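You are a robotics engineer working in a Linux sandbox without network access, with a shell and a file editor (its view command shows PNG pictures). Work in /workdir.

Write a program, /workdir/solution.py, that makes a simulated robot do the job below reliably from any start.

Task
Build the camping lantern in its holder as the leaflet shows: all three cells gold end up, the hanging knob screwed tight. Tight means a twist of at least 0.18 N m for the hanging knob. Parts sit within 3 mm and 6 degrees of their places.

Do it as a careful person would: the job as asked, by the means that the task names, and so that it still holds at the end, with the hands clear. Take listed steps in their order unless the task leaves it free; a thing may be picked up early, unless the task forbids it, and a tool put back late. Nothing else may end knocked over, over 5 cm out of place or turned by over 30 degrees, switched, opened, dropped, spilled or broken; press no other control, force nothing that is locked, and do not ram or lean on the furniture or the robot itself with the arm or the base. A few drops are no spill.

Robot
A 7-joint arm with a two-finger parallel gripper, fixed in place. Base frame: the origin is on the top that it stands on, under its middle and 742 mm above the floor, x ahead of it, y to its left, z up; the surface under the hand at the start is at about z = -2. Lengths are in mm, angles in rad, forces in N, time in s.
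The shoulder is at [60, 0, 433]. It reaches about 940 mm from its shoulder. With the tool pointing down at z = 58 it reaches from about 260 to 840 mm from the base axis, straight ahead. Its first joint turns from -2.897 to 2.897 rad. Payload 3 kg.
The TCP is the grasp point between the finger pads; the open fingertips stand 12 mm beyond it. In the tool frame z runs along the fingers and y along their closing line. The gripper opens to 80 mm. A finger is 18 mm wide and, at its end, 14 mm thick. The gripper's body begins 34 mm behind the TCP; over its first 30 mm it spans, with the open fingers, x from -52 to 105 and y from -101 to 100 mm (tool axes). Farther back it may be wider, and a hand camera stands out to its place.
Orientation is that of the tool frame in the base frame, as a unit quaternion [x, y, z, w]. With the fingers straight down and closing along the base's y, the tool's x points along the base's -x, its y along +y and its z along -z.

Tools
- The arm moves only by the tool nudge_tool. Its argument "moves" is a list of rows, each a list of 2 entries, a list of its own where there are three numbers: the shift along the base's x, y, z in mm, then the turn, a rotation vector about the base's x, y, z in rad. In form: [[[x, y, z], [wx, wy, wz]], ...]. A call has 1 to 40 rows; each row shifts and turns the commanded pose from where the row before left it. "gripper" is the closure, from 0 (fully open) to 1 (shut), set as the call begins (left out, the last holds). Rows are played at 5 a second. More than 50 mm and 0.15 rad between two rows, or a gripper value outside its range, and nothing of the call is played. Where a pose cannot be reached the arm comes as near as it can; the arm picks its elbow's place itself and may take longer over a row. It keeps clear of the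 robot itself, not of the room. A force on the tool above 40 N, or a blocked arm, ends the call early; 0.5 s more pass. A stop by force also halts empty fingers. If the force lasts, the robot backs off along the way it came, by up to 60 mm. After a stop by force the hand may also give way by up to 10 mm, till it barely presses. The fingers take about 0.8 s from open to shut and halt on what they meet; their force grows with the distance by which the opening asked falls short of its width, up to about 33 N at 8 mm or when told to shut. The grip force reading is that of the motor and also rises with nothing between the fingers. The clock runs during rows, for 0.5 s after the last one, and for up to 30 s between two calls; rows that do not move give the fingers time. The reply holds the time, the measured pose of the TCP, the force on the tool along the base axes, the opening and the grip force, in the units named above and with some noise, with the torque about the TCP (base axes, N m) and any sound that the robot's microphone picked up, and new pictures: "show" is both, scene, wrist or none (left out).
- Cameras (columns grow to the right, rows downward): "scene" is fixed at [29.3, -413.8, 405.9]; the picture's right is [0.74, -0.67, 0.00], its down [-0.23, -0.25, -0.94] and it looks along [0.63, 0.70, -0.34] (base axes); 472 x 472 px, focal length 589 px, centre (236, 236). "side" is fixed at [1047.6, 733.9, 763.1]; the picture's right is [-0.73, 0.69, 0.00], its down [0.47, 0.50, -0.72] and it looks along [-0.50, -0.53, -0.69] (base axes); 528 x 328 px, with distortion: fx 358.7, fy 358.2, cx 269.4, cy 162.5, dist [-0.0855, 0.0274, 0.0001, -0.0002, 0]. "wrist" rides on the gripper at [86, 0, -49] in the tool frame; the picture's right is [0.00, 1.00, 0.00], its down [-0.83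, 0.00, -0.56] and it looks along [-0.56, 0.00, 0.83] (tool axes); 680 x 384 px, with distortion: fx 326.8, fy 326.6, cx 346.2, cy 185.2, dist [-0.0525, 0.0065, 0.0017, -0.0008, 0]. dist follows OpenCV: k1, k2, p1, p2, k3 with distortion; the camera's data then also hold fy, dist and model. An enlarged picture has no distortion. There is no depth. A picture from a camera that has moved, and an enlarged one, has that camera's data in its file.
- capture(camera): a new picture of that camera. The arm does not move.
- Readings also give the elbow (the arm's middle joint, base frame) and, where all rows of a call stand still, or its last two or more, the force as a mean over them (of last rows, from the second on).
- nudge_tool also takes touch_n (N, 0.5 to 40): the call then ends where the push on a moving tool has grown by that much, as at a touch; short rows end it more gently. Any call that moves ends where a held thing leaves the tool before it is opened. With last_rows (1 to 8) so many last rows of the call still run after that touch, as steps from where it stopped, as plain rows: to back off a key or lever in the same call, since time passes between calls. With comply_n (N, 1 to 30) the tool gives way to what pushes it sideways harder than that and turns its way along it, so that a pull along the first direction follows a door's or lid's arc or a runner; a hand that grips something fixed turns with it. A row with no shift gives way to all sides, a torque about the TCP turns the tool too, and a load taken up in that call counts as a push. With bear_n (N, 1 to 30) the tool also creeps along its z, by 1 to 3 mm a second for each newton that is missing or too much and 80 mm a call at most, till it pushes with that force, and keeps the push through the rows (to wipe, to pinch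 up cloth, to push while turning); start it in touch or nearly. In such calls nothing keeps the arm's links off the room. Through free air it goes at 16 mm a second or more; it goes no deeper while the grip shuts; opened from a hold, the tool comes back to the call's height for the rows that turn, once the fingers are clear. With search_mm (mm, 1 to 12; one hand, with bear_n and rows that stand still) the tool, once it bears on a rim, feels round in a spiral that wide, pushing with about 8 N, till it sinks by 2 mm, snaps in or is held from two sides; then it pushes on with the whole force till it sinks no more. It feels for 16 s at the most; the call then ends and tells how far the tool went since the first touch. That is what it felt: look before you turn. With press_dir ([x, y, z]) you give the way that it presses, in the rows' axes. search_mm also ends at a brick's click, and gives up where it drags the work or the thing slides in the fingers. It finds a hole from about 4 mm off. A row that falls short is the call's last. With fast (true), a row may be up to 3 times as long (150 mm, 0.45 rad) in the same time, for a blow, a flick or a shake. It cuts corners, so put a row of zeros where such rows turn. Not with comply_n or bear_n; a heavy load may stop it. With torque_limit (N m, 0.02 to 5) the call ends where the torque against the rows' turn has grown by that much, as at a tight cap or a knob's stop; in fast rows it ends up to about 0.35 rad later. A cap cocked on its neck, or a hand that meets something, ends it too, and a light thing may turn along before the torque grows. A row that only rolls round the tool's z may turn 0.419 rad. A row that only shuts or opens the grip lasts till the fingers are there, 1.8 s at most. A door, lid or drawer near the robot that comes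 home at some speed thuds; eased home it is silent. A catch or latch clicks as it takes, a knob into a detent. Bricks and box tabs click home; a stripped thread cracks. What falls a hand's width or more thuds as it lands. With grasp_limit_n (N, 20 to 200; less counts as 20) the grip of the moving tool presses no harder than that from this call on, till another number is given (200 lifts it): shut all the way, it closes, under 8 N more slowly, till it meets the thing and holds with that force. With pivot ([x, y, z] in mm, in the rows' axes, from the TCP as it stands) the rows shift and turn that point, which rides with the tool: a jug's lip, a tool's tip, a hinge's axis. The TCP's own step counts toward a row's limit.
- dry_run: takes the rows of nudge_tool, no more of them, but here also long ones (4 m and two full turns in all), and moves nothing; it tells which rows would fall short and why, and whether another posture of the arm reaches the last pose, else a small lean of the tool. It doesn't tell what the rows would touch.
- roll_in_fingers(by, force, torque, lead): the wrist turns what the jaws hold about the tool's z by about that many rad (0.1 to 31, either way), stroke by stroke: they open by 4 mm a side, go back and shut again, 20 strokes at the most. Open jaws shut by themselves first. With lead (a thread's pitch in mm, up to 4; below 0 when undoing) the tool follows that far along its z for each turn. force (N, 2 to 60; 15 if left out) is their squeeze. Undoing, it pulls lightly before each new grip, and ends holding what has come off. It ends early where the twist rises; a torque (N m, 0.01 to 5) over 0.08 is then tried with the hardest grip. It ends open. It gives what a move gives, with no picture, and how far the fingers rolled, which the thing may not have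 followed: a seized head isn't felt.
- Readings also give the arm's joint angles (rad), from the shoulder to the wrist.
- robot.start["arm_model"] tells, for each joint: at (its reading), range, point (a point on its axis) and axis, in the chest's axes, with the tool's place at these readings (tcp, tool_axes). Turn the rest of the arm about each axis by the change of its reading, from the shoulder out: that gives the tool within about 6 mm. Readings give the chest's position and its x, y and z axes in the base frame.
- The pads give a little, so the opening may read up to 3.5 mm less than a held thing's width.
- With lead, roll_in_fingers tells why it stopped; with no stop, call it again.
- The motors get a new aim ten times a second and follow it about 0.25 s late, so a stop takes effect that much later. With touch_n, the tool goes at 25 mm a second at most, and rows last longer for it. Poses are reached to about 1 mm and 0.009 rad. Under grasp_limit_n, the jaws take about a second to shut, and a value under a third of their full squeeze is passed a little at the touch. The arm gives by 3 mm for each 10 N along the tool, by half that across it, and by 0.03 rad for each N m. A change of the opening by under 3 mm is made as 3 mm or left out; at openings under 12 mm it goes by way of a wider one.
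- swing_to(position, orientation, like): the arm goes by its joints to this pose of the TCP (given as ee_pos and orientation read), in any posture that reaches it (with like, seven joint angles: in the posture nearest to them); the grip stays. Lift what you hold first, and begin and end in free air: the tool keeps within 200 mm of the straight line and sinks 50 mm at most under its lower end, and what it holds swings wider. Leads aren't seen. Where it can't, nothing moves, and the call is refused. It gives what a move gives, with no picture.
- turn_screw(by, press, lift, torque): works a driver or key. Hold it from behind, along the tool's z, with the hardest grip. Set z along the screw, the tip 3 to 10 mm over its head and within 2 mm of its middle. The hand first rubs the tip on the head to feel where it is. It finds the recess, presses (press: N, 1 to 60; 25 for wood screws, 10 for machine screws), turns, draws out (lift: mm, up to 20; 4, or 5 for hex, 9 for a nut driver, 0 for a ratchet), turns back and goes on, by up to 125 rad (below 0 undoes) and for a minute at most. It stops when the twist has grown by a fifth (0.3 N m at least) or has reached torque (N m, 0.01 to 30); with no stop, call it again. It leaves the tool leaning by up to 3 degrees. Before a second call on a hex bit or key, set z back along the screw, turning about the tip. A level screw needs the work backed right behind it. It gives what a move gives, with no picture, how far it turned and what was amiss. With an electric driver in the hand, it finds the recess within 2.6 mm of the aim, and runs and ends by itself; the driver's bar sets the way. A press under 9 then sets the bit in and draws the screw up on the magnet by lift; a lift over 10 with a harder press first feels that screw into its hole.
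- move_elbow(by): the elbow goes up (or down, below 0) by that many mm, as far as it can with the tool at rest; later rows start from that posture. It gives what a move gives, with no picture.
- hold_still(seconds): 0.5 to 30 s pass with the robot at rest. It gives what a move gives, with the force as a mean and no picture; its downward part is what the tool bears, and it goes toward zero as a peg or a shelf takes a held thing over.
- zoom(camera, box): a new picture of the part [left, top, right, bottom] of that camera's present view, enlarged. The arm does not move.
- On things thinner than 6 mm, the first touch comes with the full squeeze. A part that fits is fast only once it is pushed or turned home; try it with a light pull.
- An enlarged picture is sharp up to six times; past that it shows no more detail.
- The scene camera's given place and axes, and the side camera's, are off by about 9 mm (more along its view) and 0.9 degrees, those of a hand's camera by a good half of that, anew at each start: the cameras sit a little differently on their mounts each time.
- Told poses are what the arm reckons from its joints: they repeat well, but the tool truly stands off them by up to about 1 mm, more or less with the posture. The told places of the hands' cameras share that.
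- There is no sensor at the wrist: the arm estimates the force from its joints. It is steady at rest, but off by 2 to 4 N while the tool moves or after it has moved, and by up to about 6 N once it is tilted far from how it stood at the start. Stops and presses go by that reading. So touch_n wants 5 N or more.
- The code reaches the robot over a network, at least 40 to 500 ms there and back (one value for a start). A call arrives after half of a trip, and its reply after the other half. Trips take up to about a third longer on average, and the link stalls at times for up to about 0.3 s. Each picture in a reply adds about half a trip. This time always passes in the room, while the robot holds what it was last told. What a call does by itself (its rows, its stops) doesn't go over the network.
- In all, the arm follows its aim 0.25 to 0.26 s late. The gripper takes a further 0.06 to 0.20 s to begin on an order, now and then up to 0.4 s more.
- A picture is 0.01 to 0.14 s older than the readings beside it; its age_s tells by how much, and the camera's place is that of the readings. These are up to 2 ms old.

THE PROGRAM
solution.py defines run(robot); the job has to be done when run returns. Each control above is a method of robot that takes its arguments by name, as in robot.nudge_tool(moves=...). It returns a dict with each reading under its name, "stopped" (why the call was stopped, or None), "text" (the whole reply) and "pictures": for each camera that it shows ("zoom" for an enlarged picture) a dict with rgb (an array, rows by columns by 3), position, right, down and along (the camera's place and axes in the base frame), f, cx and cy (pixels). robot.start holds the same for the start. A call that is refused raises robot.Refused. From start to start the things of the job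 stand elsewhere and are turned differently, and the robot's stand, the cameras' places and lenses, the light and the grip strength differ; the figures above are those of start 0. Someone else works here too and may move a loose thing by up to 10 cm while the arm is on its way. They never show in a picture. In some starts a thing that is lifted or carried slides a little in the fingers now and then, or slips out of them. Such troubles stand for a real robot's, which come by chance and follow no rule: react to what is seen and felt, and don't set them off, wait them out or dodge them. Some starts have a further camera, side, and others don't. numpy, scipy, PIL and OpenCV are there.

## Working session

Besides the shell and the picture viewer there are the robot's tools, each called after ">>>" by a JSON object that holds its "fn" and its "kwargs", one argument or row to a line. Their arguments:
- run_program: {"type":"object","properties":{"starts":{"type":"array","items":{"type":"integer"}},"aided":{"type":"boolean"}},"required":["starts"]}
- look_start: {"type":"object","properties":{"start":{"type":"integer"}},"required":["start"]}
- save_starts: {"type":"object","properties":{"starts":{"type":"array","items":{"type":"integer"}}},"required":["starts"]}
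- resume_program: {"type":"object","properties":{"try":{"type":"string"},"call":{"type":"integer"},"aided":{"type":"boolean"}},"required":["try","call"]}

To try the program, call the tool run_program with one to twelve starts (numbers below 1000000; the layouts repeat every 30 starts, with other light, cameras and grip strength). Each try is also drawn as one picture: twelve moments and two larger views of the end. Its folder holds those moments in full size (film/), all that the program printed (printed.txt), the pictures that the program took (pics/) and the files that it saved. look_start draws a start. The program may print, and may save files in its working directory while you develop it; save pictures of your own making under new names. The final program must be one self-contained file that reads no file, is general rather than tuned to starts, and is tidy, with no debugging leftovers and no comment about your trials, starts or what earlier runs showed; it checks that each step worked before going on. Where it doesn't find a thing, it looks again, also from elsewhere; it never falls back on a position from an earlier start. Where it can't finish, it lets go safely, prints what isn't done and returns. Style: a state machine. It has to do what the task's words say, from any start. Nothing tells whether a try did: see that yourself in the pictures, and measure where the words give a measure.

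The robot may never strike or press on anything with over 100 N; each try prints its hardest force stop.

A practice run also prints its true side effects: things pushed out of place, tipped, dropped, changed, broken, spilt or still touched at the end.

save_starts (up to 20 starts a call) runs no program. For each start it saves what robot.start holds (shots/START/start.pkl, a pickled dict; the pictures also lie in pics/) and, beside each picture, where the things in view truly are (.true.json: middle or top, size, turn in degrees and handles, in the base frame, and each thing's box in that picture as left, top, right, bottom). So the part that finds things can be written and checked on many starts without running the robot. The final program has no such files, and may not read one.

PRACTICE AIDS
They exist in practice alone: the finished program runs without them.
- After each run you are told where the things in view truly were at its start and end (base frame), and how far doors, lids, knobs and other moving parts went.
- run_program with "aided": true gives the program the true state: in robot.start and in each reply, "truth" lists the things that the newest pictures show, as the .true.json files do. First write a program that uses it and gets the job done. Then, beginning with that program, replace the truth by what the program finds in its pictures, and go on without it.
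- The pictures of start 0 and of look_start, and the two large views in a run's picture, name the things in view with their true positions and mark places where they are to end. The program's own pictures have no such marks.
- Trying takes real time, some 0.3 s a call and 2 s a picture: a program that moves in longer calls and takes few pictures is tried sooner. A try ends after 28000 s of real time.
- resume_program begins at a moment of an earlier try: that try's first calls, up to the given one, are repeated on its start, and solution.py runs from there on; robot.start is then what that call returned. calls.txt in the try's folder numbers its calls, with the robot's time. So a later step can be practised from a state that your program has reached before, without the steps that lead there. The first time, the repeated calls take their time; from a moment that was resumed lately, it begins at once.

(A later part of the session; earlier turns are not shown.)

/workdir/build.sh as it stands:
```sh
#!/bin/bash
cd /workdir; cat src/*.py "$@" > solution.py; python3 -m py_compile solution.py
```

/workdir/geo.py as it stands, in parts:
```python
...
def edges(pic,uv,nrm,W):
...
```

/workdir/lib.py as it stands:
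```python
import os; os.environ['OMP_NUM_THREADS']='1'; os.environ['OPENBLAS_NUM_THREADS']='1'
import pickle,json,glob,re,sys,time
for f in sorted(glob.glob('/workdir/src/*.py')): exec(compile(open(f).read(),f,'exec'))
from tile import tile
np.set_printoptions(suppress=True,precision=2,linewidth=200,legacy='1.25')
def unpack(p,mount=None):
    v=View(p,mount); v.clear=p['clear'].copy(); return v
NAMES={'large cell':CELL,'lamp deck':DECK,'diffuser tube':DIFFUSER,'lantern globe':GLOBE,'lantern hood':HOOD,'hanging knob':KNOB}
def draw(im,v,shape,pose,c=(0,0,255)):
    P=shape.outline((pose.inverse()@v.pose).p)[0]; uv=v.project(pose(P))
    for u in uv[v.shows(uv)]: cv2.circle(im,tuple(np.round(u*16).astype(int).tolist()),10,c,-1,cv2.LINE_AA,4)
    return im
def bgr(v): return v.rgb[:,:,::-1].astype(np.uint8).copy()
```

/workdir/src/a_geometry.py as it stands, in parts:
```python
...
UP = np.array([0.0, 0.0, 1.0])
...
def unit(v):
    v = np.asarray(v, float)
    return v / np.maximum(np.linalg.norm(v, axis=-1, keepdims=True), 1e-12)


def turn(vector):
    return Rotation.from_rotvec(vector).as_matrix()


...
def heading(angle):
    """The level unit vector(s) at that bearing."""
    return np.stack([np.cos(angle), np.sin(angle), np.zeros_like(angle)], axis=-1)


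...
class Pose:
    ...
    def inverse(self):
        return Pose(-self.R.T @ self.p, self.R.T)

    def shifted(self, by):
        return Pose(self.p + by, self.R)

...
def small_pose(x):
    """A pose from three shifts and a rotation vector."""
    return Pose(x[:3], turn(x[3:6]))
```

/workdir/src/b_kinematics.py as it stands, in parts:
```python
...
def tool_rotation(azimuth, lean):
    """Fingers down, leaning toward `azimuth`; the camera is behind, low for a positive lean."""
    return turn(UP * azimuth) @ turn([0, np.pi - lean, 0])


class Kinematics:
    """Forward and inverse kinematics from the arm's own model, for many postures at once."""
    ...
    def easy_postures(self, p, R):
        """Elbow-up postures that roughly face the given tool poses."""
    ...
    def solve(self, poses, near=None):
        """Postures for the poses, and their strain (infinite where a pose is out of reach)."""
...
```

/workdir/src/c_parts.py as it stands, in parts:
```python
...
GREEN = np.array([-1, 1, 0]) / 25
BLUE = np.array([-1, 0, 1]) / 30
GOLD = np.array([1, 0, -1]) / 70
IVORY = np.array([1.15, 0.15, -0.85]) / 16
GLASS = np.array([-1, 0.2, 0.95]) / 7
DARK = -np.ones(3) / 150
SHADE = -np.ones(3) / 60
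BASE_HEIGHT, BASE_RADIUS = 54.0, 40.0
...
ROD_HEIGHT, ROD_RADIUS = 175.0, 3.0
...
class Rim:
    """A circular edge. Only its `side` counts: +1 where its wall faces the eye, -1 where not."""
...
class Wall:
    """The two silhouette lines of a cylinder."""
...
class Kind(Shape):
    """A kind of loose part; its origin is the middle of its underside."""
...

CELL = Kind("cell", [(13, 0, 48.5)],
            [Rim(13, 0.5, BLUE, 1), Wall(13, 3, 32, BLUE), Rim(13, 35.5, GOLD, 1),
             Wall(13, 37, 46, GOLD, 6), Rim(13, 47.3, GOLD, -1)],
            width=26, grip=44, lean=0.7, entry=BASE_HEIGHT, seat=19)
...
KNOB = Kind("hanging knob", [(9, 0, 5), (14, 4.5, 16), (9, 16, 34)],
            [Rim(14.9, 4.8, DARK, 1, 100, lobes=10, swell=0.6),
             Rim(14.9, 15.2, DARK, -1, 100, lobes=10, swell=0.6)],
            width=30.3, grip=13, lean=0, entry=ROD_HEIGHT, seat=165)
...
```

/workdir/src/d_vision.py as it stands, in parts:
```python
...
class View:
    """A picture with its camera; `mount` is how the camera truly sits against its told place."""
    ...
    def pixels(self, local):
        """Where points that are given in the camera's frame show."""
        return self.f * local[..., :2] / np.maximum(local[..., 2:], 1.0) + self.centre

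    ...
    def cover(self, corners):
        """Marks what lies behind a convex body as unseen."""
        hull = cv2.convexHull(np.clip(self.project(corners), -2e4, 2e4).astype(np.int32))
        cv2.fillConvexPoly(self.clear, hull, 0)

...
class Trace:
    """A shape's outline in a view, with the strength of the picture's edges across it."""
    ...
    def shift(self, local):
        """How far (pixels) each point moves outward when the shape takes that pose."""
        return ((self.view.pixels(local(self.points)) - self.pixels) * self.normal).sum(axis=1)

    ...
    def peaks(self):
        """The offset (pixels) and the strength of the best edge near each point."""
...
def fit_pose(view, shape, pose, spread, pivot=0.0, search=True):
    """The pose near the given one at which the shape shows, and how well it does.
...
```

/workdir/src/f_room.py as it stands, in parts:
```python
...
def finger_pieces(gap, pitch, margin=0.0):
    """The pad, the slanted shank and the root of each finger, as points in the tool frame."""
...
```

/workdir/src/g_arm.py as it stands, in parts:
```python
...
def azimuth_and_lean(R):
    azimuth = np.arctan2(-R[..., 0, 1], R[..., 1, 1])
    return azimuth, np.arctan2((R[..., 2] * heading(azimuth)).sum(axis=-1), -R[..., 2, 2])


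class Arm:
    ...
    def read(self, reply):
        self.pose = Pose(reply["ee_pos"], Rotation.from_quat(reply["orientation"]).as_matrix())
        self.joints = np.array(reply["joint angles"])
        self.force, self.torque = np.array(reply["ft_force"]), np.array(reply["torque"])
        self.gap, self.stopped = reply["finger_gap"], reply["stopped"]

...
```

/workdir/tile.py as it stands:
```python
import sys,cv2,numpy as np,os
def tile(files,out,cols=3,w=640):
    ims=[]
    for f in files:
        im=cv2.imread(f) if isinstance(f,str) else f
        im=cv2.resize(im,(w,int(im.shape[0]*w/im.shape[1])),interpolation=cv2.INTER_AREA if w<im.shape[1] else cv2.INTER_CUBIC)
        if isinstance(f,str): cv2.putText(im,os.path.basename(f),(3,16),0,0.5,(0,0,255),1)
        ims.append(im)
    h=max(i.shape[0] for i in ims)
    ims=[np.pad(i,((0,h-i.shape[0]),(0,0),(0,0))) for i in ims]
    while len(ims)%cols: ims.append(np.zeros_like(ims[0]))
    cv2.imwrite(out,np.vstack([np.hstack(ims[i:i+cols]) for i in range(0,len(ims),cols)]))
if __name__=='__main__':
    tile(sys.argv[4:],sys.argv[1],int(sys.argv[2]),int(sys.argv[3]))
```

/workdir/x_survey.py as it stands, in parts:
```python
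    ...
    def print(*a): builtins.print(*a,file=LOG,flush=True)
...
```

View /workdir/pics/t.png

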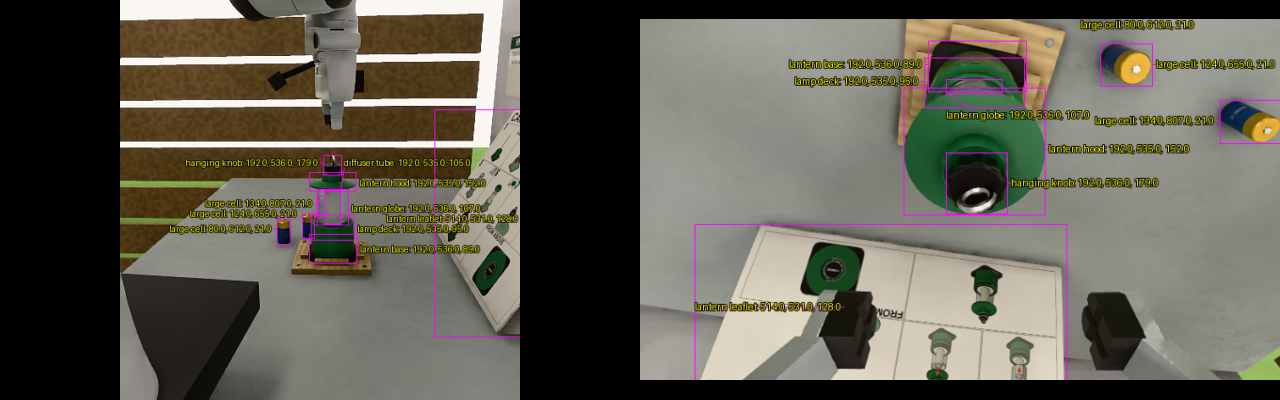

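```bash
cd /workdir && cat > dev_x.py <<'E'
def run(robot):
    np.set_printoptions(suppress=True,precision=3)
    Z=[[0,0,0],[0,0,0]]
    def yaw(r): return azimuth_and_lean(Rotation.from_quat(r['orientation']).as_matrix())[0]
    print(robot.start['text'][:900].split('truth')[0])
    r=robot.nudge_tool(moves=[[[0,0,0],[0,0,0.314]]]*4)
    r=robot.nudge_tool(moves=[Z]*3,gripper=1); y0=yaw(r); print(r['torque'],r['finger_gap'],r['grasp_force'])
    for k in range(22):
        r=robot.nudge_tool(moves=[[[0,0,0],[0,0,-0.02 if k<10 else -0.05]],Z,Z]); print('%.3f'%(yaw(r)-y0),r['torque'][2],r['finger_gap'],r['stopped'],r.get('sound'),[l for l in r['text'].split('\n') if 'sound' in l or 'heard' in l],end=' ; ')
    robot.nudge_tool(moves=[Z]*3,gripper=0.3)
E
./build.sh dev_x.py
```

```text
(no output)
```

>>> {"fn": "resume_program", "kwargs": {
  "try": "runs/010_start9",
  "call": 148
}}

```text
start 9: the program ran to its end; ended at 381 s after 25 calls; force stops 0; side effects: none; picture: runs/011_start9/film.png
truly, at the start (base frame, mm): large cell middle [80.0, 612.0, 21.0], turned 117.0 degrees; large cell middle [134.0, 807.0, 21.0], turned -54.0 degrees; large cell middle [124.0, 655.0, 21.0], turned 108.0 degrees; lamp deck middle [193.0, 727.0, 41.0], turned 12.0 degrees; diffuser tube middle [326.0, 446.0, 29.0], turned -133.0 degrees; lantern globe middle [115.0, 351.0, 31.0], turned -163.0 degrees; lantern hood middle [243.0, 321.0, 6.0], turned 74.0 degrees; hanging knob middle [49.0, 555.0, 13.0], turned 163.0 degrees; lantern base middle [192.0, 536.0, 89.0], turned -85.0 degrees; lantern leaflet middle [514.0, 531.0, 128.0], turned -85.0 degrees
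truly, at the end (base frame, mm): large cell middle [80.0, 612.0, 21.0], turned 117.0 degrees; large cell middle [134.0, 807.0, 21.0], turned -54.0 degrees; large cell middle [124.0, 655.0, 21.0], turned 108.0 degrees; lamp deck middle [192.0, 536.0, 95.0], turned 12.0 degrees; diffuser tube middle [192.0, 535.0, 105.0], turned -121.0 degrees; lantern globe middle [192.0, 536.0, 107.0], turned -165.0 degrees; lantern hood middle [192.0, 535.0, 152.0], turned 88.0 degrees; hanging knob middle [192.0, 536.0, 179.0], turned 97.0 degrees; lantern base middle [192.0, 536.0, 89.0], turned -86.0 degrees; lantern leaflet middle [514.0, 531.0, 128.0], turned -85.0 degrees
time: 351.2
ee_pos: [192.1, 535.6, 177.3]
orientation: [-0.137, 0.991, -0.002, 0.004]
ft_force: [-0.3, -0.3, -0.2]
mean force: [-0.28, -0.28, -0.1]
torque: [0.07, -0.02, 0.09]
finger_gap: 46.9
grasp_force: 0.0
joint angles: [1.267, 0.442, 0.059, 2.208, -0.07, 0.496, 1.107]
elbow: [118.1, 201.1, 682.8]
chest position: [-0.1, 0.2, 433.1]
chest axes: [[1.0, 0.0, 0.0], [0.0, 1.0, 0.0], [0.0, 0.0, 1.0]]
fingers rolled: 5.445
strokes: 4
stopped: the twist at the wrist rose to the torque asked for
[-0.1, -0.07, 0.02] 30.4 27.5
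-0.014 0.11 30.4 None None [] ; -0.034 0.18 30.4 None None [] ; -0.057 0.21 30.4 None None [] ; -0.076 0.3 30.2 None None [] ; -0.096 0.25 30.2 None None [] ; -0.118 0.32 30.2 None None [] ; -0.135 0.33 30.1 None None [] ; -0.157 0.17 30.0 None None [] ; -0.176 0.22 30.0 None None [] ; -0.199 0.27 29.8 None None [] ; -0.240 0.39 29.7 None None [] ; -0.291 0.55 29.5 None None [] ; -0.340 0.56 29.5 None None [] ; -0.390 0.44 29.5 None None [] ; -0.442 0.57 29.5 None None [] ; -0.484 0.59 29.5 None None [] ; -0.539 0.61 29.5 None None [] ; -0.581 0.56 29.5 None None [] ; -0.635 0.61 29.7 None None [] ; -0.688 0.48 29.8 None None [] ; -0.741 0.49 30.1 None None [] ; -0.790 0.49 30.2 None None [] ;
```

```bash
cd /workdir; python3 - <<'E'
from lib import *
d=pickle.load(open('runs/005_start9/data.pkl','rb')); print(type(d), len(d)); 
for i,e in enumerate(d):
    if i<2: print(e.keys() if isinstance(e,dict) else [type(x) for x in e])
print([ (e.get('tag') or e.get('name')) if isinstance(e,dict) else e[0] for e in d])
E
```

```text
<class 'list'> 54
dict_keys(['name', 'pic', 'p', 'R', 'q', 'pt', 'held'])
dict_keys(['name', 'pic', 'p', 'R', 'q', 'pt', 'held'])
['base', 'base', 'base', 'base', 'base', 'base', 'base', 'base', 'base', 'base', 'base', 'base', 'lamp deck', 'lamp deck', 'lamp deck', 'lamp deck', 'lamp deck', 'lamp deck', 'lamp deck', 'lantern hood', 'lantern hood', 'lantern hood', 'lantern hood', 'lantern hood', 'lantern hood', 'lantern hood', 'hanging knob', 'hanging knob', 'hanging knob', 'hanging knob', 'hanging knob', 'hanging knob', 'hanging knob', 'large cell', 'large cell', 'large cell', 'large cell', 'large cell', 'large cell', 'large cell', 'diffuser tube', 'diffuser tube', 'diffuser tube', 'diffuser tube', 'diffuser tube', 'diffuser tube', 'diffuser tube',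 'lantern globe', 'lantern globe', 'lantern globe', 'lantern globe', 'lantern globe', 'lantern globe', 'lantern globe']
```

```bash
cd /workdir && cat > t_dim.py <<'E'
from lib import *
import copy
D5=pickle.load(open('runs/005_start9/data.pkl','rb')); M9=small_pose(np.array([-4.28,.28,-2.09,.007,-.0063,-.0062]))
def views5(name,gap=80):
    out=[]
    for e in D5:
        if e['name']==name:
            v=View(e['pic'],M9); T=Pose(e['p'],np.array(e['R']))
            for piece in finger_pieces(NAMES[name].width if e['held'] else 80,100,1.0): v.cover(T(piece))
            out.append((v,e))
    return out
def fitdims(V,P,shape,params,groups,iters=4,reach=(1.5,1,.8,.6),free=(0.3,0.3,0.3,.002,.002,.3)):
    """V views, P poses; params list of (edge index, attr); groups: views sharing the x,y"""
    P0=list(P); G=max(groups)+1; n=len(params); X=np.zeros((len(V),6)); GX=np.zeros((G,2)); free=np.array(free)
    def pose(i,x,g): return P0[i].shifted(np.r_[g,0])@small_pose(x)
    for it in range(iters):
        rows=[];rhs=[];W=[];NUM=[]
        for i,v in enumerate(V):
            loc=v.pose.inverse()@pose(i,X[i],GX[groups[i]]); t=Trace(v,shape,loc,reach[it]); off,st=t.peaks()
            A=np.zeros((len(off),n+2*G+6*len(V)))
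            for j,(k,a) in enumerate(params):
                e=shape.edges[k]; rel=(t.points-getattr(e,'centre',0))*[1,1,0]; out=unit(rel)
                d={'radius':out,'z':UP+0*out,'swell':out*np.cos(getattr(e,'lobes',0)*np.arctan2(rel[:,1],rel[:,0]))[:,None]}[a]
                A[:,j]=((v.pixels(loc(t.points+.01*d))-t.pixels)*t.normal).sum(1)*100*(t.number==k)
            for j in range(6): A[:,n+2*G+6*i+j]=t.shift(v.pose.inverse()@pose(i,X[i]+1e-4*np.eye(6)[j],GX[groups[i]]))*1e4
            for j in range(2): A[:,n+2*groups[i]+j]=t.shift(v.pose.inverse()@pose(i,X[i],GX[groups[i]]+1e-4*np.eye(2)[j]))*1e4
            rows.append(A/t.scale);rhs.append(off/t.scale);W.append(np.clip(2*st-.3,0,1));NUM.append(t.number)
        A=np.vstack(rows);b=np.concatenate(rhs);w0=np.concatenate(W);NUM=np.concatenate(NUM)
        sp=np.r_[np.ones(n),5*np.ones(2*G),np.tile(free,len(V))]; cur=np.r_[np.zeros(n),GX.ravel(),X.ravel()]; d=np.zeros(len(sp))
        for _ in range(8):
            w=w0/(1+((b-A@d)/(.2*reach[it]))**2)/.3**2
            d=np.linalg.solve(A.T*w@A+np.diag(1/sp**2),A.T*w@b-cur/sp**2)
        for j,(k,a) in enumerate(params): setattr(shape.edges[k],a,getattr(shape.edges[k],a)+d[j])
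        GX+=d[n:n+2*G].reshape(G,2); X+=d[n+2*G:].reshape(-1,6)
    r=b-A@d
    for k,e in enumerate(shape.edges):
        m=NUM==k; print(k,type(e).__name__,'r%.2f'%e.radius,'z%.2f'%getattr(e,'z',0),'sw%.2f'%getattr(e,'swell',0),'good %.2f'%((abs(r[m])<.35)&(w0[m]>.3)).mean(),'mad %.3f'%np.median(abs(r[m])),'w%.2f'%w0[m].mean())
    return [pose(i,X[i],GX[groups[i]]) for i in range(len(V))],X
if __name__=='__main__':
    ims=[]
    for name in ('hanging knob','large cell'):
        for v,e in views5(name)[:5]: ims.append((255*(bgr(v)/255.)**.6).astype(np.uint8)); print(name,e['pt'],e['held'],v.pose.p-e['pt'])
    tile(ims,'pics/t.png',5,300)
E
python3 t_dim.py
```

```text
hanging knob [ 49. 555.  13.] False [   8.79 -235.34  233.89]
hanging knob [ 49. 555.  13.] False [  5.48 -46.74 318.  ]
hanging knob [ 49. 555.  13.] False [180.37 -41.88 275.27]
hanging knob [ 49. 555.  13.] False [-152.61 -106.88  274.89]
hanging knob [ 49. 555.  13.] False [ 31.36 -80.86  99.59]
large cell [ 80. 612.  21.] False [  -4.07 -236.46  233.05]
large cell [ 80. 612.  21.] False [  3.19 -46.68 319.19]
large cell [ 80. 612.  21.] False [179.1  -52.22 276.01]
large cell [ 80. 612.  21.] False [-157.01  -99.96  274.28]
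large cell [ 80. 612.  21.] False [-57.89 -64.67 118.17]
```

View /workdir/pics/t.png

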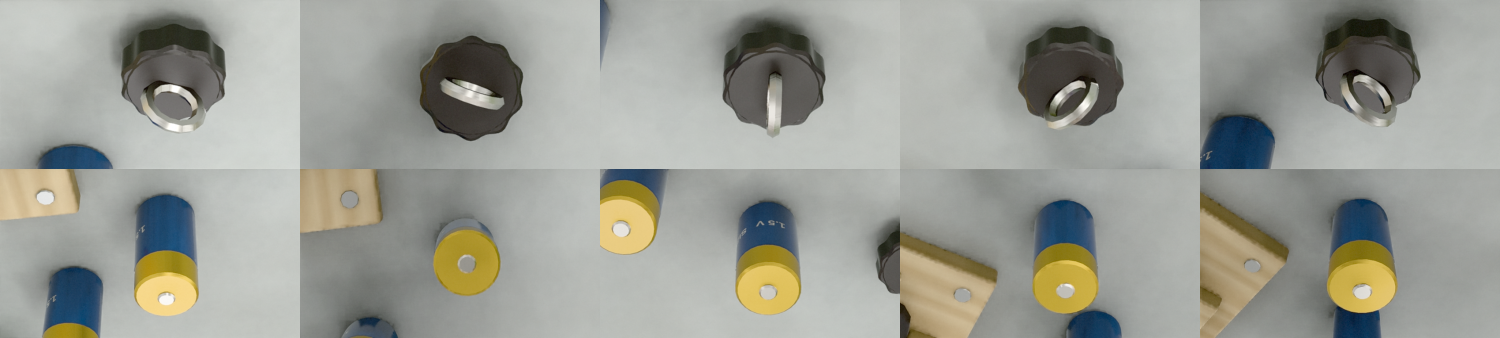

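```bash
cd /workdir && cat > t_dim2.py <<'E'
from t_dim import *
ims=[]
NAVY=np.array([-1,-0.6,0.6])/55
CELL.edges=[Rim(13, 0.8, NAVY, 1), Wall(13, 3, 32, NAVY), Rim(13, 34.6, GOLD, 1), Wall(13, 37, 46, GOLD, 6), Rim(13, 47.3, GOLD, -1)]
V=[];P=[];G=[]
for v,e in views5('large cell'):
    if not e['held']: V.append(v);P.append(Pose([80,611.5,-4.2]));G.append(0)
g=0
for s in (9,1):
    d=pickle.load(open(f'runs/009_start{s}/data.pkl','rb'))
    for e in d['shown']:
        if e['n'] in ({41,63,86} if s==9 else {43,66,89}): g+=1; V.append(unpack(e['view']));P.append(Pose(*e['prior']));G.append(g)
Q,X=fitdims(V,P,CELL,[(0,'z'),(2,'z'),(4,'z'),(1,'radius'),(3,'radius'),(4,'radius'),(0,'radius')],G)
print(np.array([q.p-p.p for p,q in zip(P,Q)]).T)
ims+=[draw(bgr(v),v,CELL,q) for v,q in list(zip(V,Q))[3:8]]
V=[v for v,e in views5('hanging knob') if not e['held']]
best=max((fit_pose(V[1],KNOB,Pose([49,555,-4.2],turn(UP*a)),[2,2,0,0,0,.1]) for a in np.arange(6)*.105),key=lambda f:f[1].match); print(best)
KNOB.edges[0].z=3.5
Q,X=fitdims(V,[best[0]]*5,KNOB,[(k,a) for k in(0,1) for a in('z','radius','swell')],[0]*5,5,(2.5,1.5,1,.8,.6)); print(X)
ims+=[draw(bgr(v),v,KNOB,q) for v,q in zip(V,Q)]
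for name,pr in (('diffuser tube',[(0,'z'),(1,'radius'),(2,'z'),(2,'radius'),(3,'z'),(3,'radius')]),('lamp deck',[(0,'z'),(0,'radius'),(2,'z'),(2,'radius'),(3,'z'),(3,'radius'),(4,'z'),(4,'radius')]),('lantern hood',[(0,'z'),(0,'radius'),(1,'z'),(1,'radius'),(2,'z'),(2,'radius')]),('lantern globe',[(0,'z'),(1,'radius'),(2,'z'),(2,'radius')])):
    VE=[(v,e) for v,e in views5(name) if not e['held']]; print(name)
    Q,X=fitdims([v for v,e in VE],[Pose([*e['pt'][:2],-4.2]) for v,e in VE],NAMES[name],pr,[0]*len(VE))
tile([im[:,150:530] for im in ims],'pics/t.png',5,300)
E
python3 t_dim2.py
```

```text
0 Rim r12.93 z0.64 sw0.00 good 0.84 mad 0.059 w0.77
1 Wall r12.97 z0.00 sw0.00 good 0.90 mad 0.062 w0.88
2 Rim r13.00 z34.75 sw0.00 good 0.94 mad 0.031 w0.92
3 Wall r12.82 z0.00 sw0.00 good 0.90 mad 0.074 w0.82
4 Rim r12.89 z46.76 sw0.00 good 0.99 mad 0.054 w0.99
[[-0.05  0.26  0.11  0.38 -0.12 -0.11 -0.01  0.01  0.39 -1.6  -0.01 -1.24]
 [ 0.07  0.25  0.34  0.28  0.04  0.1  -1.21  0.67 -0.22  0.92 -0.72  0.26]
 [-0.19  0.03 -0.09  0.11 -0.07 -0.22 -0.61 -0.05 -0.24  0.35  0.43  0.55]]
(Pose(p=array([ 48.98, 555.38,  -4.2 ]), R=array([[ 0.95, -0.33,  0.  ],
       [ 0.33,  0.95,  0.  ],
       [ 0.  ,  0.  ,  1.  ]])), Fit(x=array([ 0.14,  0.35, -0.09]), match=0.85, weakest=0.8333333333333334, seen=1.0))Traceback (most recent call last):
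  File "/workdir/t_dim2.py", line 19, in <module>
    Q,X=fitdims(V,[best[0]]*5,KNOB,[(k,a) for k in(0,1) for a in('z','radius','swell')],[0]*5,5,(2.5,1.5,1,.8,.6)); print(X)
        ~~~~~~~^^^^^^^^^^^^^^^^^^^^^^^^^^^^^^^^^^^^^^^^^^^^^^^^^^^^^^^^^^^^^^^^^^^^^^^^^^^^^^^^^^^^^^^^^^^^^^^^^^^
  File "/workdir/t_dim.py", line 19, in fitdims
    loc=v.pose.inverse()@pose(i,X[i],GX[groups[i]]); t=Trace(v,shape,loc,reach[it]); off,st=t.peaks()
                                        ~~~~~~^^^
IndexError: list index out of range
```

View /workdir/pics/t.png

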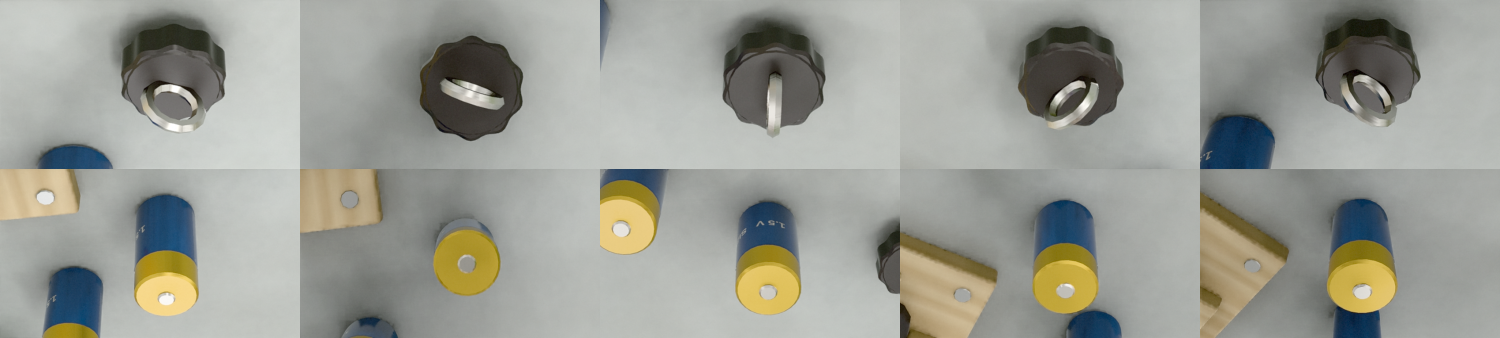

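```bash
cd /workdir && sed -i 's/\[best\[0\]\]\*5/[best[0]]*len(V)/; s/\[0\]\*5,5/[0]*len(V),5/' t_dim2.py && python3 t_dim2.py | tail -32
```

```text
 [ 0.07  0.25  0.34  0.28  0.04  0.1  -1.21  0.67 -0.22  0.92 -0.72  0.26]
 [-0.19  0.03 -0.09  0.11 -0.07 -0.22 -0.61 -0.05 -0.24  0.35  0.43  0.55]]
(Pose(p=array([ 48.98, 555.38,  -4.2 ]), R=array([[ 0.95, -0.33,  0.  ],
       [ 0.33,  0.95,  0.  ],
       [ 0.  ,  0.  ,  1.  ]])), Fit(x=array([ 0.14,  0.35, -0.09]), match=0.85, weakest=0.8333333333333334, seen=1.0))
0 Rim r15.25 z5.75 sw0.60 good 0.75 mad 0.038 w0.67
1 Rim r15.36 z14.91 sw0.59 good 0.97 mad 0.019 w0.99
[[ 0.11  0.13  0.17 -0.    0.   -0.  ]
 [ 0.13  0.17 -0.01 -0.    0.   -0.  ]
 [-0.02  0.27  0.1  -0.    0.   -0.  ]
 [ 0.18 -0.12  0.11  0.    0.   -0.  ]
 [-0.15 -0.33 -0.23  0.   -0.   -0.  ]
 [-0.26 -0.13 -0.13  0.   -0.   -0.  ]]
diffuser tube
0 Rim r14.85 z0.48 sw0.00 good 0.98 mad 0.043 w0.97
1 Wall r15.01 z0.00 sw0.00 good 1.00 mad 0.027 w1.00
2 Rim r14.91 z66.41 sw0.00 good 0.94 mad 0.043 w0.94
3 Rim r11.15 z65.72 sw0.00 good 0.95 mad 0.028 w0.98
lamp deck
0 Rim r39.85 z0.21 sw0.00 good 0.91 mad 0.043 w0.75
1 Wall r40.00 z0.00 sw0.00 good 0.53 mad 0.307 w0.80
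2 Rim r39.99 z20.89 sw0.00 good 0.98 mad 0.043 w0.98
3 Rim r10.54 z87.40 sw0.00 good 0.91 mad 0.050 w0.91
4 Rim r3.67 z90.10 sw0.00 good 0.99 mad 0.026 w1.00
lantern hood
0 Rim r41.58 z-0.23 sw0.00 good 0.88 mad 0.105 w0.95
1 Rim r41.87 z3.05 sw0.00 good 1.00 mad 0.019 w1.00
2 Rim r3.67 z20.05 sw0.00 good 1.00 mad 0.013 w1.00
lantern globe
0 Rim r29.00 z0.28 sw0.00 good 0.95 mad 0.055 w0.64
1 Wall r28.88 z0.00 sw0.00 good 0.98 mad 0.055 w0.94
2 Rim r28.68 z69.71 sw0.00 good 0.99 mad 0.058 w0.99
```

View /workdir/pics/t.png

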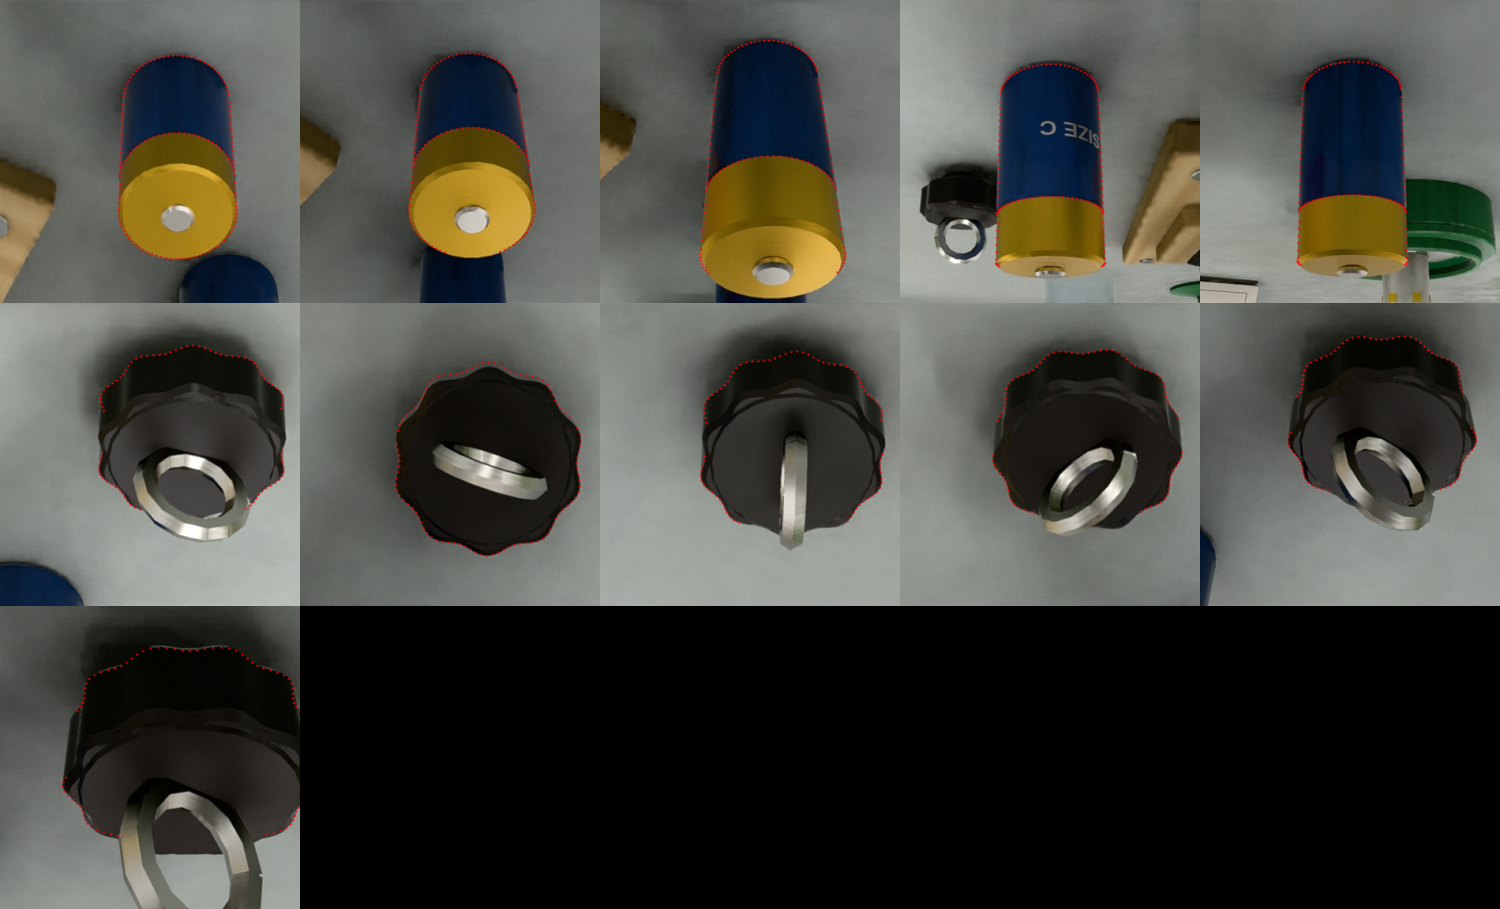

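```bash
cd /workdir && python3 - <<'E'
s=open('src/c_parts.py').read()
a=s.index('CELL = Kind('); b=s.index('ORDER = ')
s=s[:a]+'''CELL = Kind("cell", [(13, 0, 48)],
            [Rim(12.95, 0.7, NAVY, 1), Wall(13, 3, 32, NAVY), Rim(13, 34.75, GOLD, 1),
             Wall(12.85, 37, 45, GOLD, 6), Rim(12.9, 46.8, GOLD, -1)],
            width=25.5, grip=44, lean=0.7, entry=BASE_HEIGHT, seat=20)
DECK = Kind("lamp deck", [(40, 0, 21), (34, 0, 26), (10.4, 0, 90.1)],
            [Rim(39.9, 0.3, GREEN, 1, 120), Rim(40, 20.9, GREEN, -1, 120),
             Rim(10.5, 87.6, -SHADE, -1, 40), Rim(3.7, 90.1, DARK, 0, 24)],
            width=20.5, grip=86.5, lean=0, entry=ROD_HEIGHT, seat=BASE_HEIGHT)
DIFFUSER = Kind("diffuser tube", [(15, 0, 66.8)],
                [Rim(14.85, 0.5, IVORY, 1), Wall(15, 4, 62, IVORY, 24), Rim(14.9, 66.4, IVORY, -1),
                 Rim(11.15, 65.7, SHADE, 0, 48)],
                width=29.5, grip=65, lean=0, entry=ROD_HEIGHT, seat=76)
GLOBE = Kind("globe", [(29, 0, 70)],
             [Rim(29, 0.3, GLASS, 1, 100), Wall(28.9, 4, 66, GLASS, 24), Rim(28.7, 69.7, GLASS, -1, 100)],
             width=58, grip=65, lean=0, entry=ROD_HEIGHT, seat=76)
HOOD = Kind("hood", [(42, 0, 3), (27, 0, 6), (17.3, 0, 20.1)],
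            [Rim(41.8, 0.1, GREEN, 1, 120), Rim(41.9, 3, GREEN, -1, 120), Rim(3.7, 20.1, SHADE, 0, 32)],
            width=34.4, grip=18, lean=0, entry=ROD_HEIGHT, seat=146)
KNOB = Kind("hanging knob", [(9, 0, 5), (14.7, 5, 16), (9, 16, 34)],
            [Rim(15.3, 5.8, SHADE, 1, 100, lobes=10, swell=0.6),
             Rim(15.35, 14.9, DARK, -1, 100, lobes=10, swell=0.6)],
            width=30.5, grip=13, lean=0, entry=ROD_HEIGHT, seat=166)

'''+s[b:]
s=s.replace("BLUE = np.array([-1, 0, 1]) / 30","NAVY = np.array([-1, -0.6, 0.6]) / 55")
open('src/c_parts.py','w').write(s)
E
cat > t_ik.py <<'E'
from lib import *
S=pickle.load(open('shots/1/start.pkl','rb')); K=Kinematics(S); K.high[0]=2.05
rng=np.random.default_rng(0)
P=[Pose(np.r_[60,0,65]+r*heading(b),tool_rotation(b+a,.7)) for r,b in((410,.3),(500,.3),(600,.3),(500,1.6),(620,1.6)) for a in np.arange(24)*np.pi/12]
N=60
seeds=rng.uniform(K.low,K.high,(len(P)*N,7)); seeds[:,1]=abs(seeds[:,1]); PP=[p for p in P for _ in range(N)]
t=time.time(); q,c=K.solve(PP,seeds); print(time.time()-t); q,c=K.solve(PP,q); c=c.reshape(-1,N); q=q.reshape(-1,N,7); best=c.min(1)
np.set_printoptions(precision=1)
print(best.reshape(5,24)); print(q[np.arange(len(P)),c.argmin(1),4].reshape(5,24))
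print(K.solve(P)[1].reshape(5,24))
p=np.array([x.p for x in P]);R=np.array([x.R for x in P]); e=K.easy_postures(p,R); C={}
for q5 in(-2,0,2):
  for q7 in(-2.9,-.8,1.3):
    for sw in (0,-.7,.7):
      s=e.copy(); s[:,4]=q5; s[:,6]=q7; s[:,0]+=sw; s[:,2]-=sw; C[q5,q7,sw]=K.solve(P,s)[1]
cur=np.full(len(P),np.inf)
for _ in range(8):
    k=min(C,key=lambda k:np.minimum(np.minimum(cur,C[k]),8).sum()); cur=np.minimum(cur,C[k]); print(k,round((np.minimum(cur,8)-np.minimum(best,8)).sum(),2),(np.isinf(cur)&np.isfinite(best)).sum())
E
python3 t_ik.py
```

```text
1.20485520362854
[[inf 1.7 0.9 0.7 0.5 0.3 0.2 0.1 0.1 0.  0.  0.  0.  0.  0.1 0.2 0.3 0.4 0.5 0.6 0.6 0.7 0.9 1.8]
 [2.3 1.4 0.8 0.6 0.4 0.3 0.2 0.1 0.1 0.  0.  0.  0.  0.  0.1 0.4 0.6 0.8 0.8 0.7 0.6 1.  1.  1.7]
 [1.6 1.  0.7 0.5 0.3 0.2 0.1 0.1 0.  0.  0.  0.  0.  0.1 0.3 0.8 4.9 1.3 0.9 0.7 0.6 0.6 1.1 1.5]
 [2.4 1.5 0.8 0.6 0.4 0.3 0.2 0.1 0.1 0.  0.  0.  0.  0.  0.1 0.3 0.6 0.8 1.  1.2 1.2 1.2 1.1 1.6]
 [1.8 1.  0.7 0.4 0.3 0.2 0.1 0.1 0.  0.  0.  0.  0.  0.1 0.4 0.9 4.8 4.6 4.8 5.  5.5 6.  5.8 1.5]]
[[ 0.9  2.8  2.5  2.2  1.8  1.5  1.2  0.9  0.7  0.5  0.3  0.1  0.  -0.2 -0.4 -0.6 -0.8 -1.1 -1.3 -1.5 -1.8 -2.1 -2.5 -2.8]
 [ 2.8  2.7  2.4  2.   1.7  1.3  1.   0.8  0.6  0.4  0.3  0.1  0.  -0.2 -0.4 -0.6 -0.7 -0.9  0.5  0.3  0.5 -2.  -2.4 -2.8]
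 [ 2.7  2.5  2.2  1.8  1.4  1.1  0.9  0.7  0.5  0.4  0.2  0.1  0.  -0.2 -0.4 -0.5  0.8  0.4  0.4  0.2  0.   0.7 -2.2 -2.7]
 [-2.7  2.7  2.4  2.   1.7  1.3  1.   0.8  0.6  0.4  0.3  0.1 -0.  -0.2 -0.4 -0.7 -0.8 -1.  -1.1 -1.4 -1.7 -2.  -2.4 -2.8]
 [-2.5  2.5  2.1  1.7  1.3  1.1  0.8  0.7  0.5  0.4  0.2  0.1 -0.  -0.2 -0.4 -0.5  0.9  0.8  0.5  0.5  0.2  0.3  2.1 -2.6]]
[[inf inf inf 1.9 0.7 0.3 0.2 0.1 0.1 0.  0.  0.  0.  0.  0.1 0.2 1.8 1.3 0.8 0.6 0.8 1.8 inf inf]
 [inf inf inf 1.3 0.8 0.3 0.2 0.1 0.1 0.  0.  0.  0.  0.  0.2 0.4 inf 1.5 0.9 0.7 0.7 1.2 inf inf]
 [inf inf 1.3 0.8 0.5 0.2 0.1 0.1 0.  0.  0.  0.  0.  0.1 0.4 0.8 inf inf 1.2 0.7 0.6 0.7 1.3 inf]
 [inf inf inf 1.3 0.8 0.3 0.2 0.1 0.1 0.  0.  0.  0.  0.  0.2 0.4 inf inf inf inf inf inf inf inf]
 [inf inf 1.1 0.7 0.4 0.2 0.1 0.1 0.  0.  0.  0.  0.  0.1 0.4 0.9 inf inf inf inf inf inf inf inf]]
(0, -2.9, 0) 84.87 17
(2, 1.3, 0.7) 35.89 10
(-2, -0.8, 0) 23.44 8
(0, -0.8, -0.7) 17.29 7
(2, -0.8, 0.7) 17.03 7
(-2, -0.8, -0.7) 16.94 7
(0, -2.9, 0.7) 16.88 7
(-2, -2.9, -0.7) 16.84 7
```

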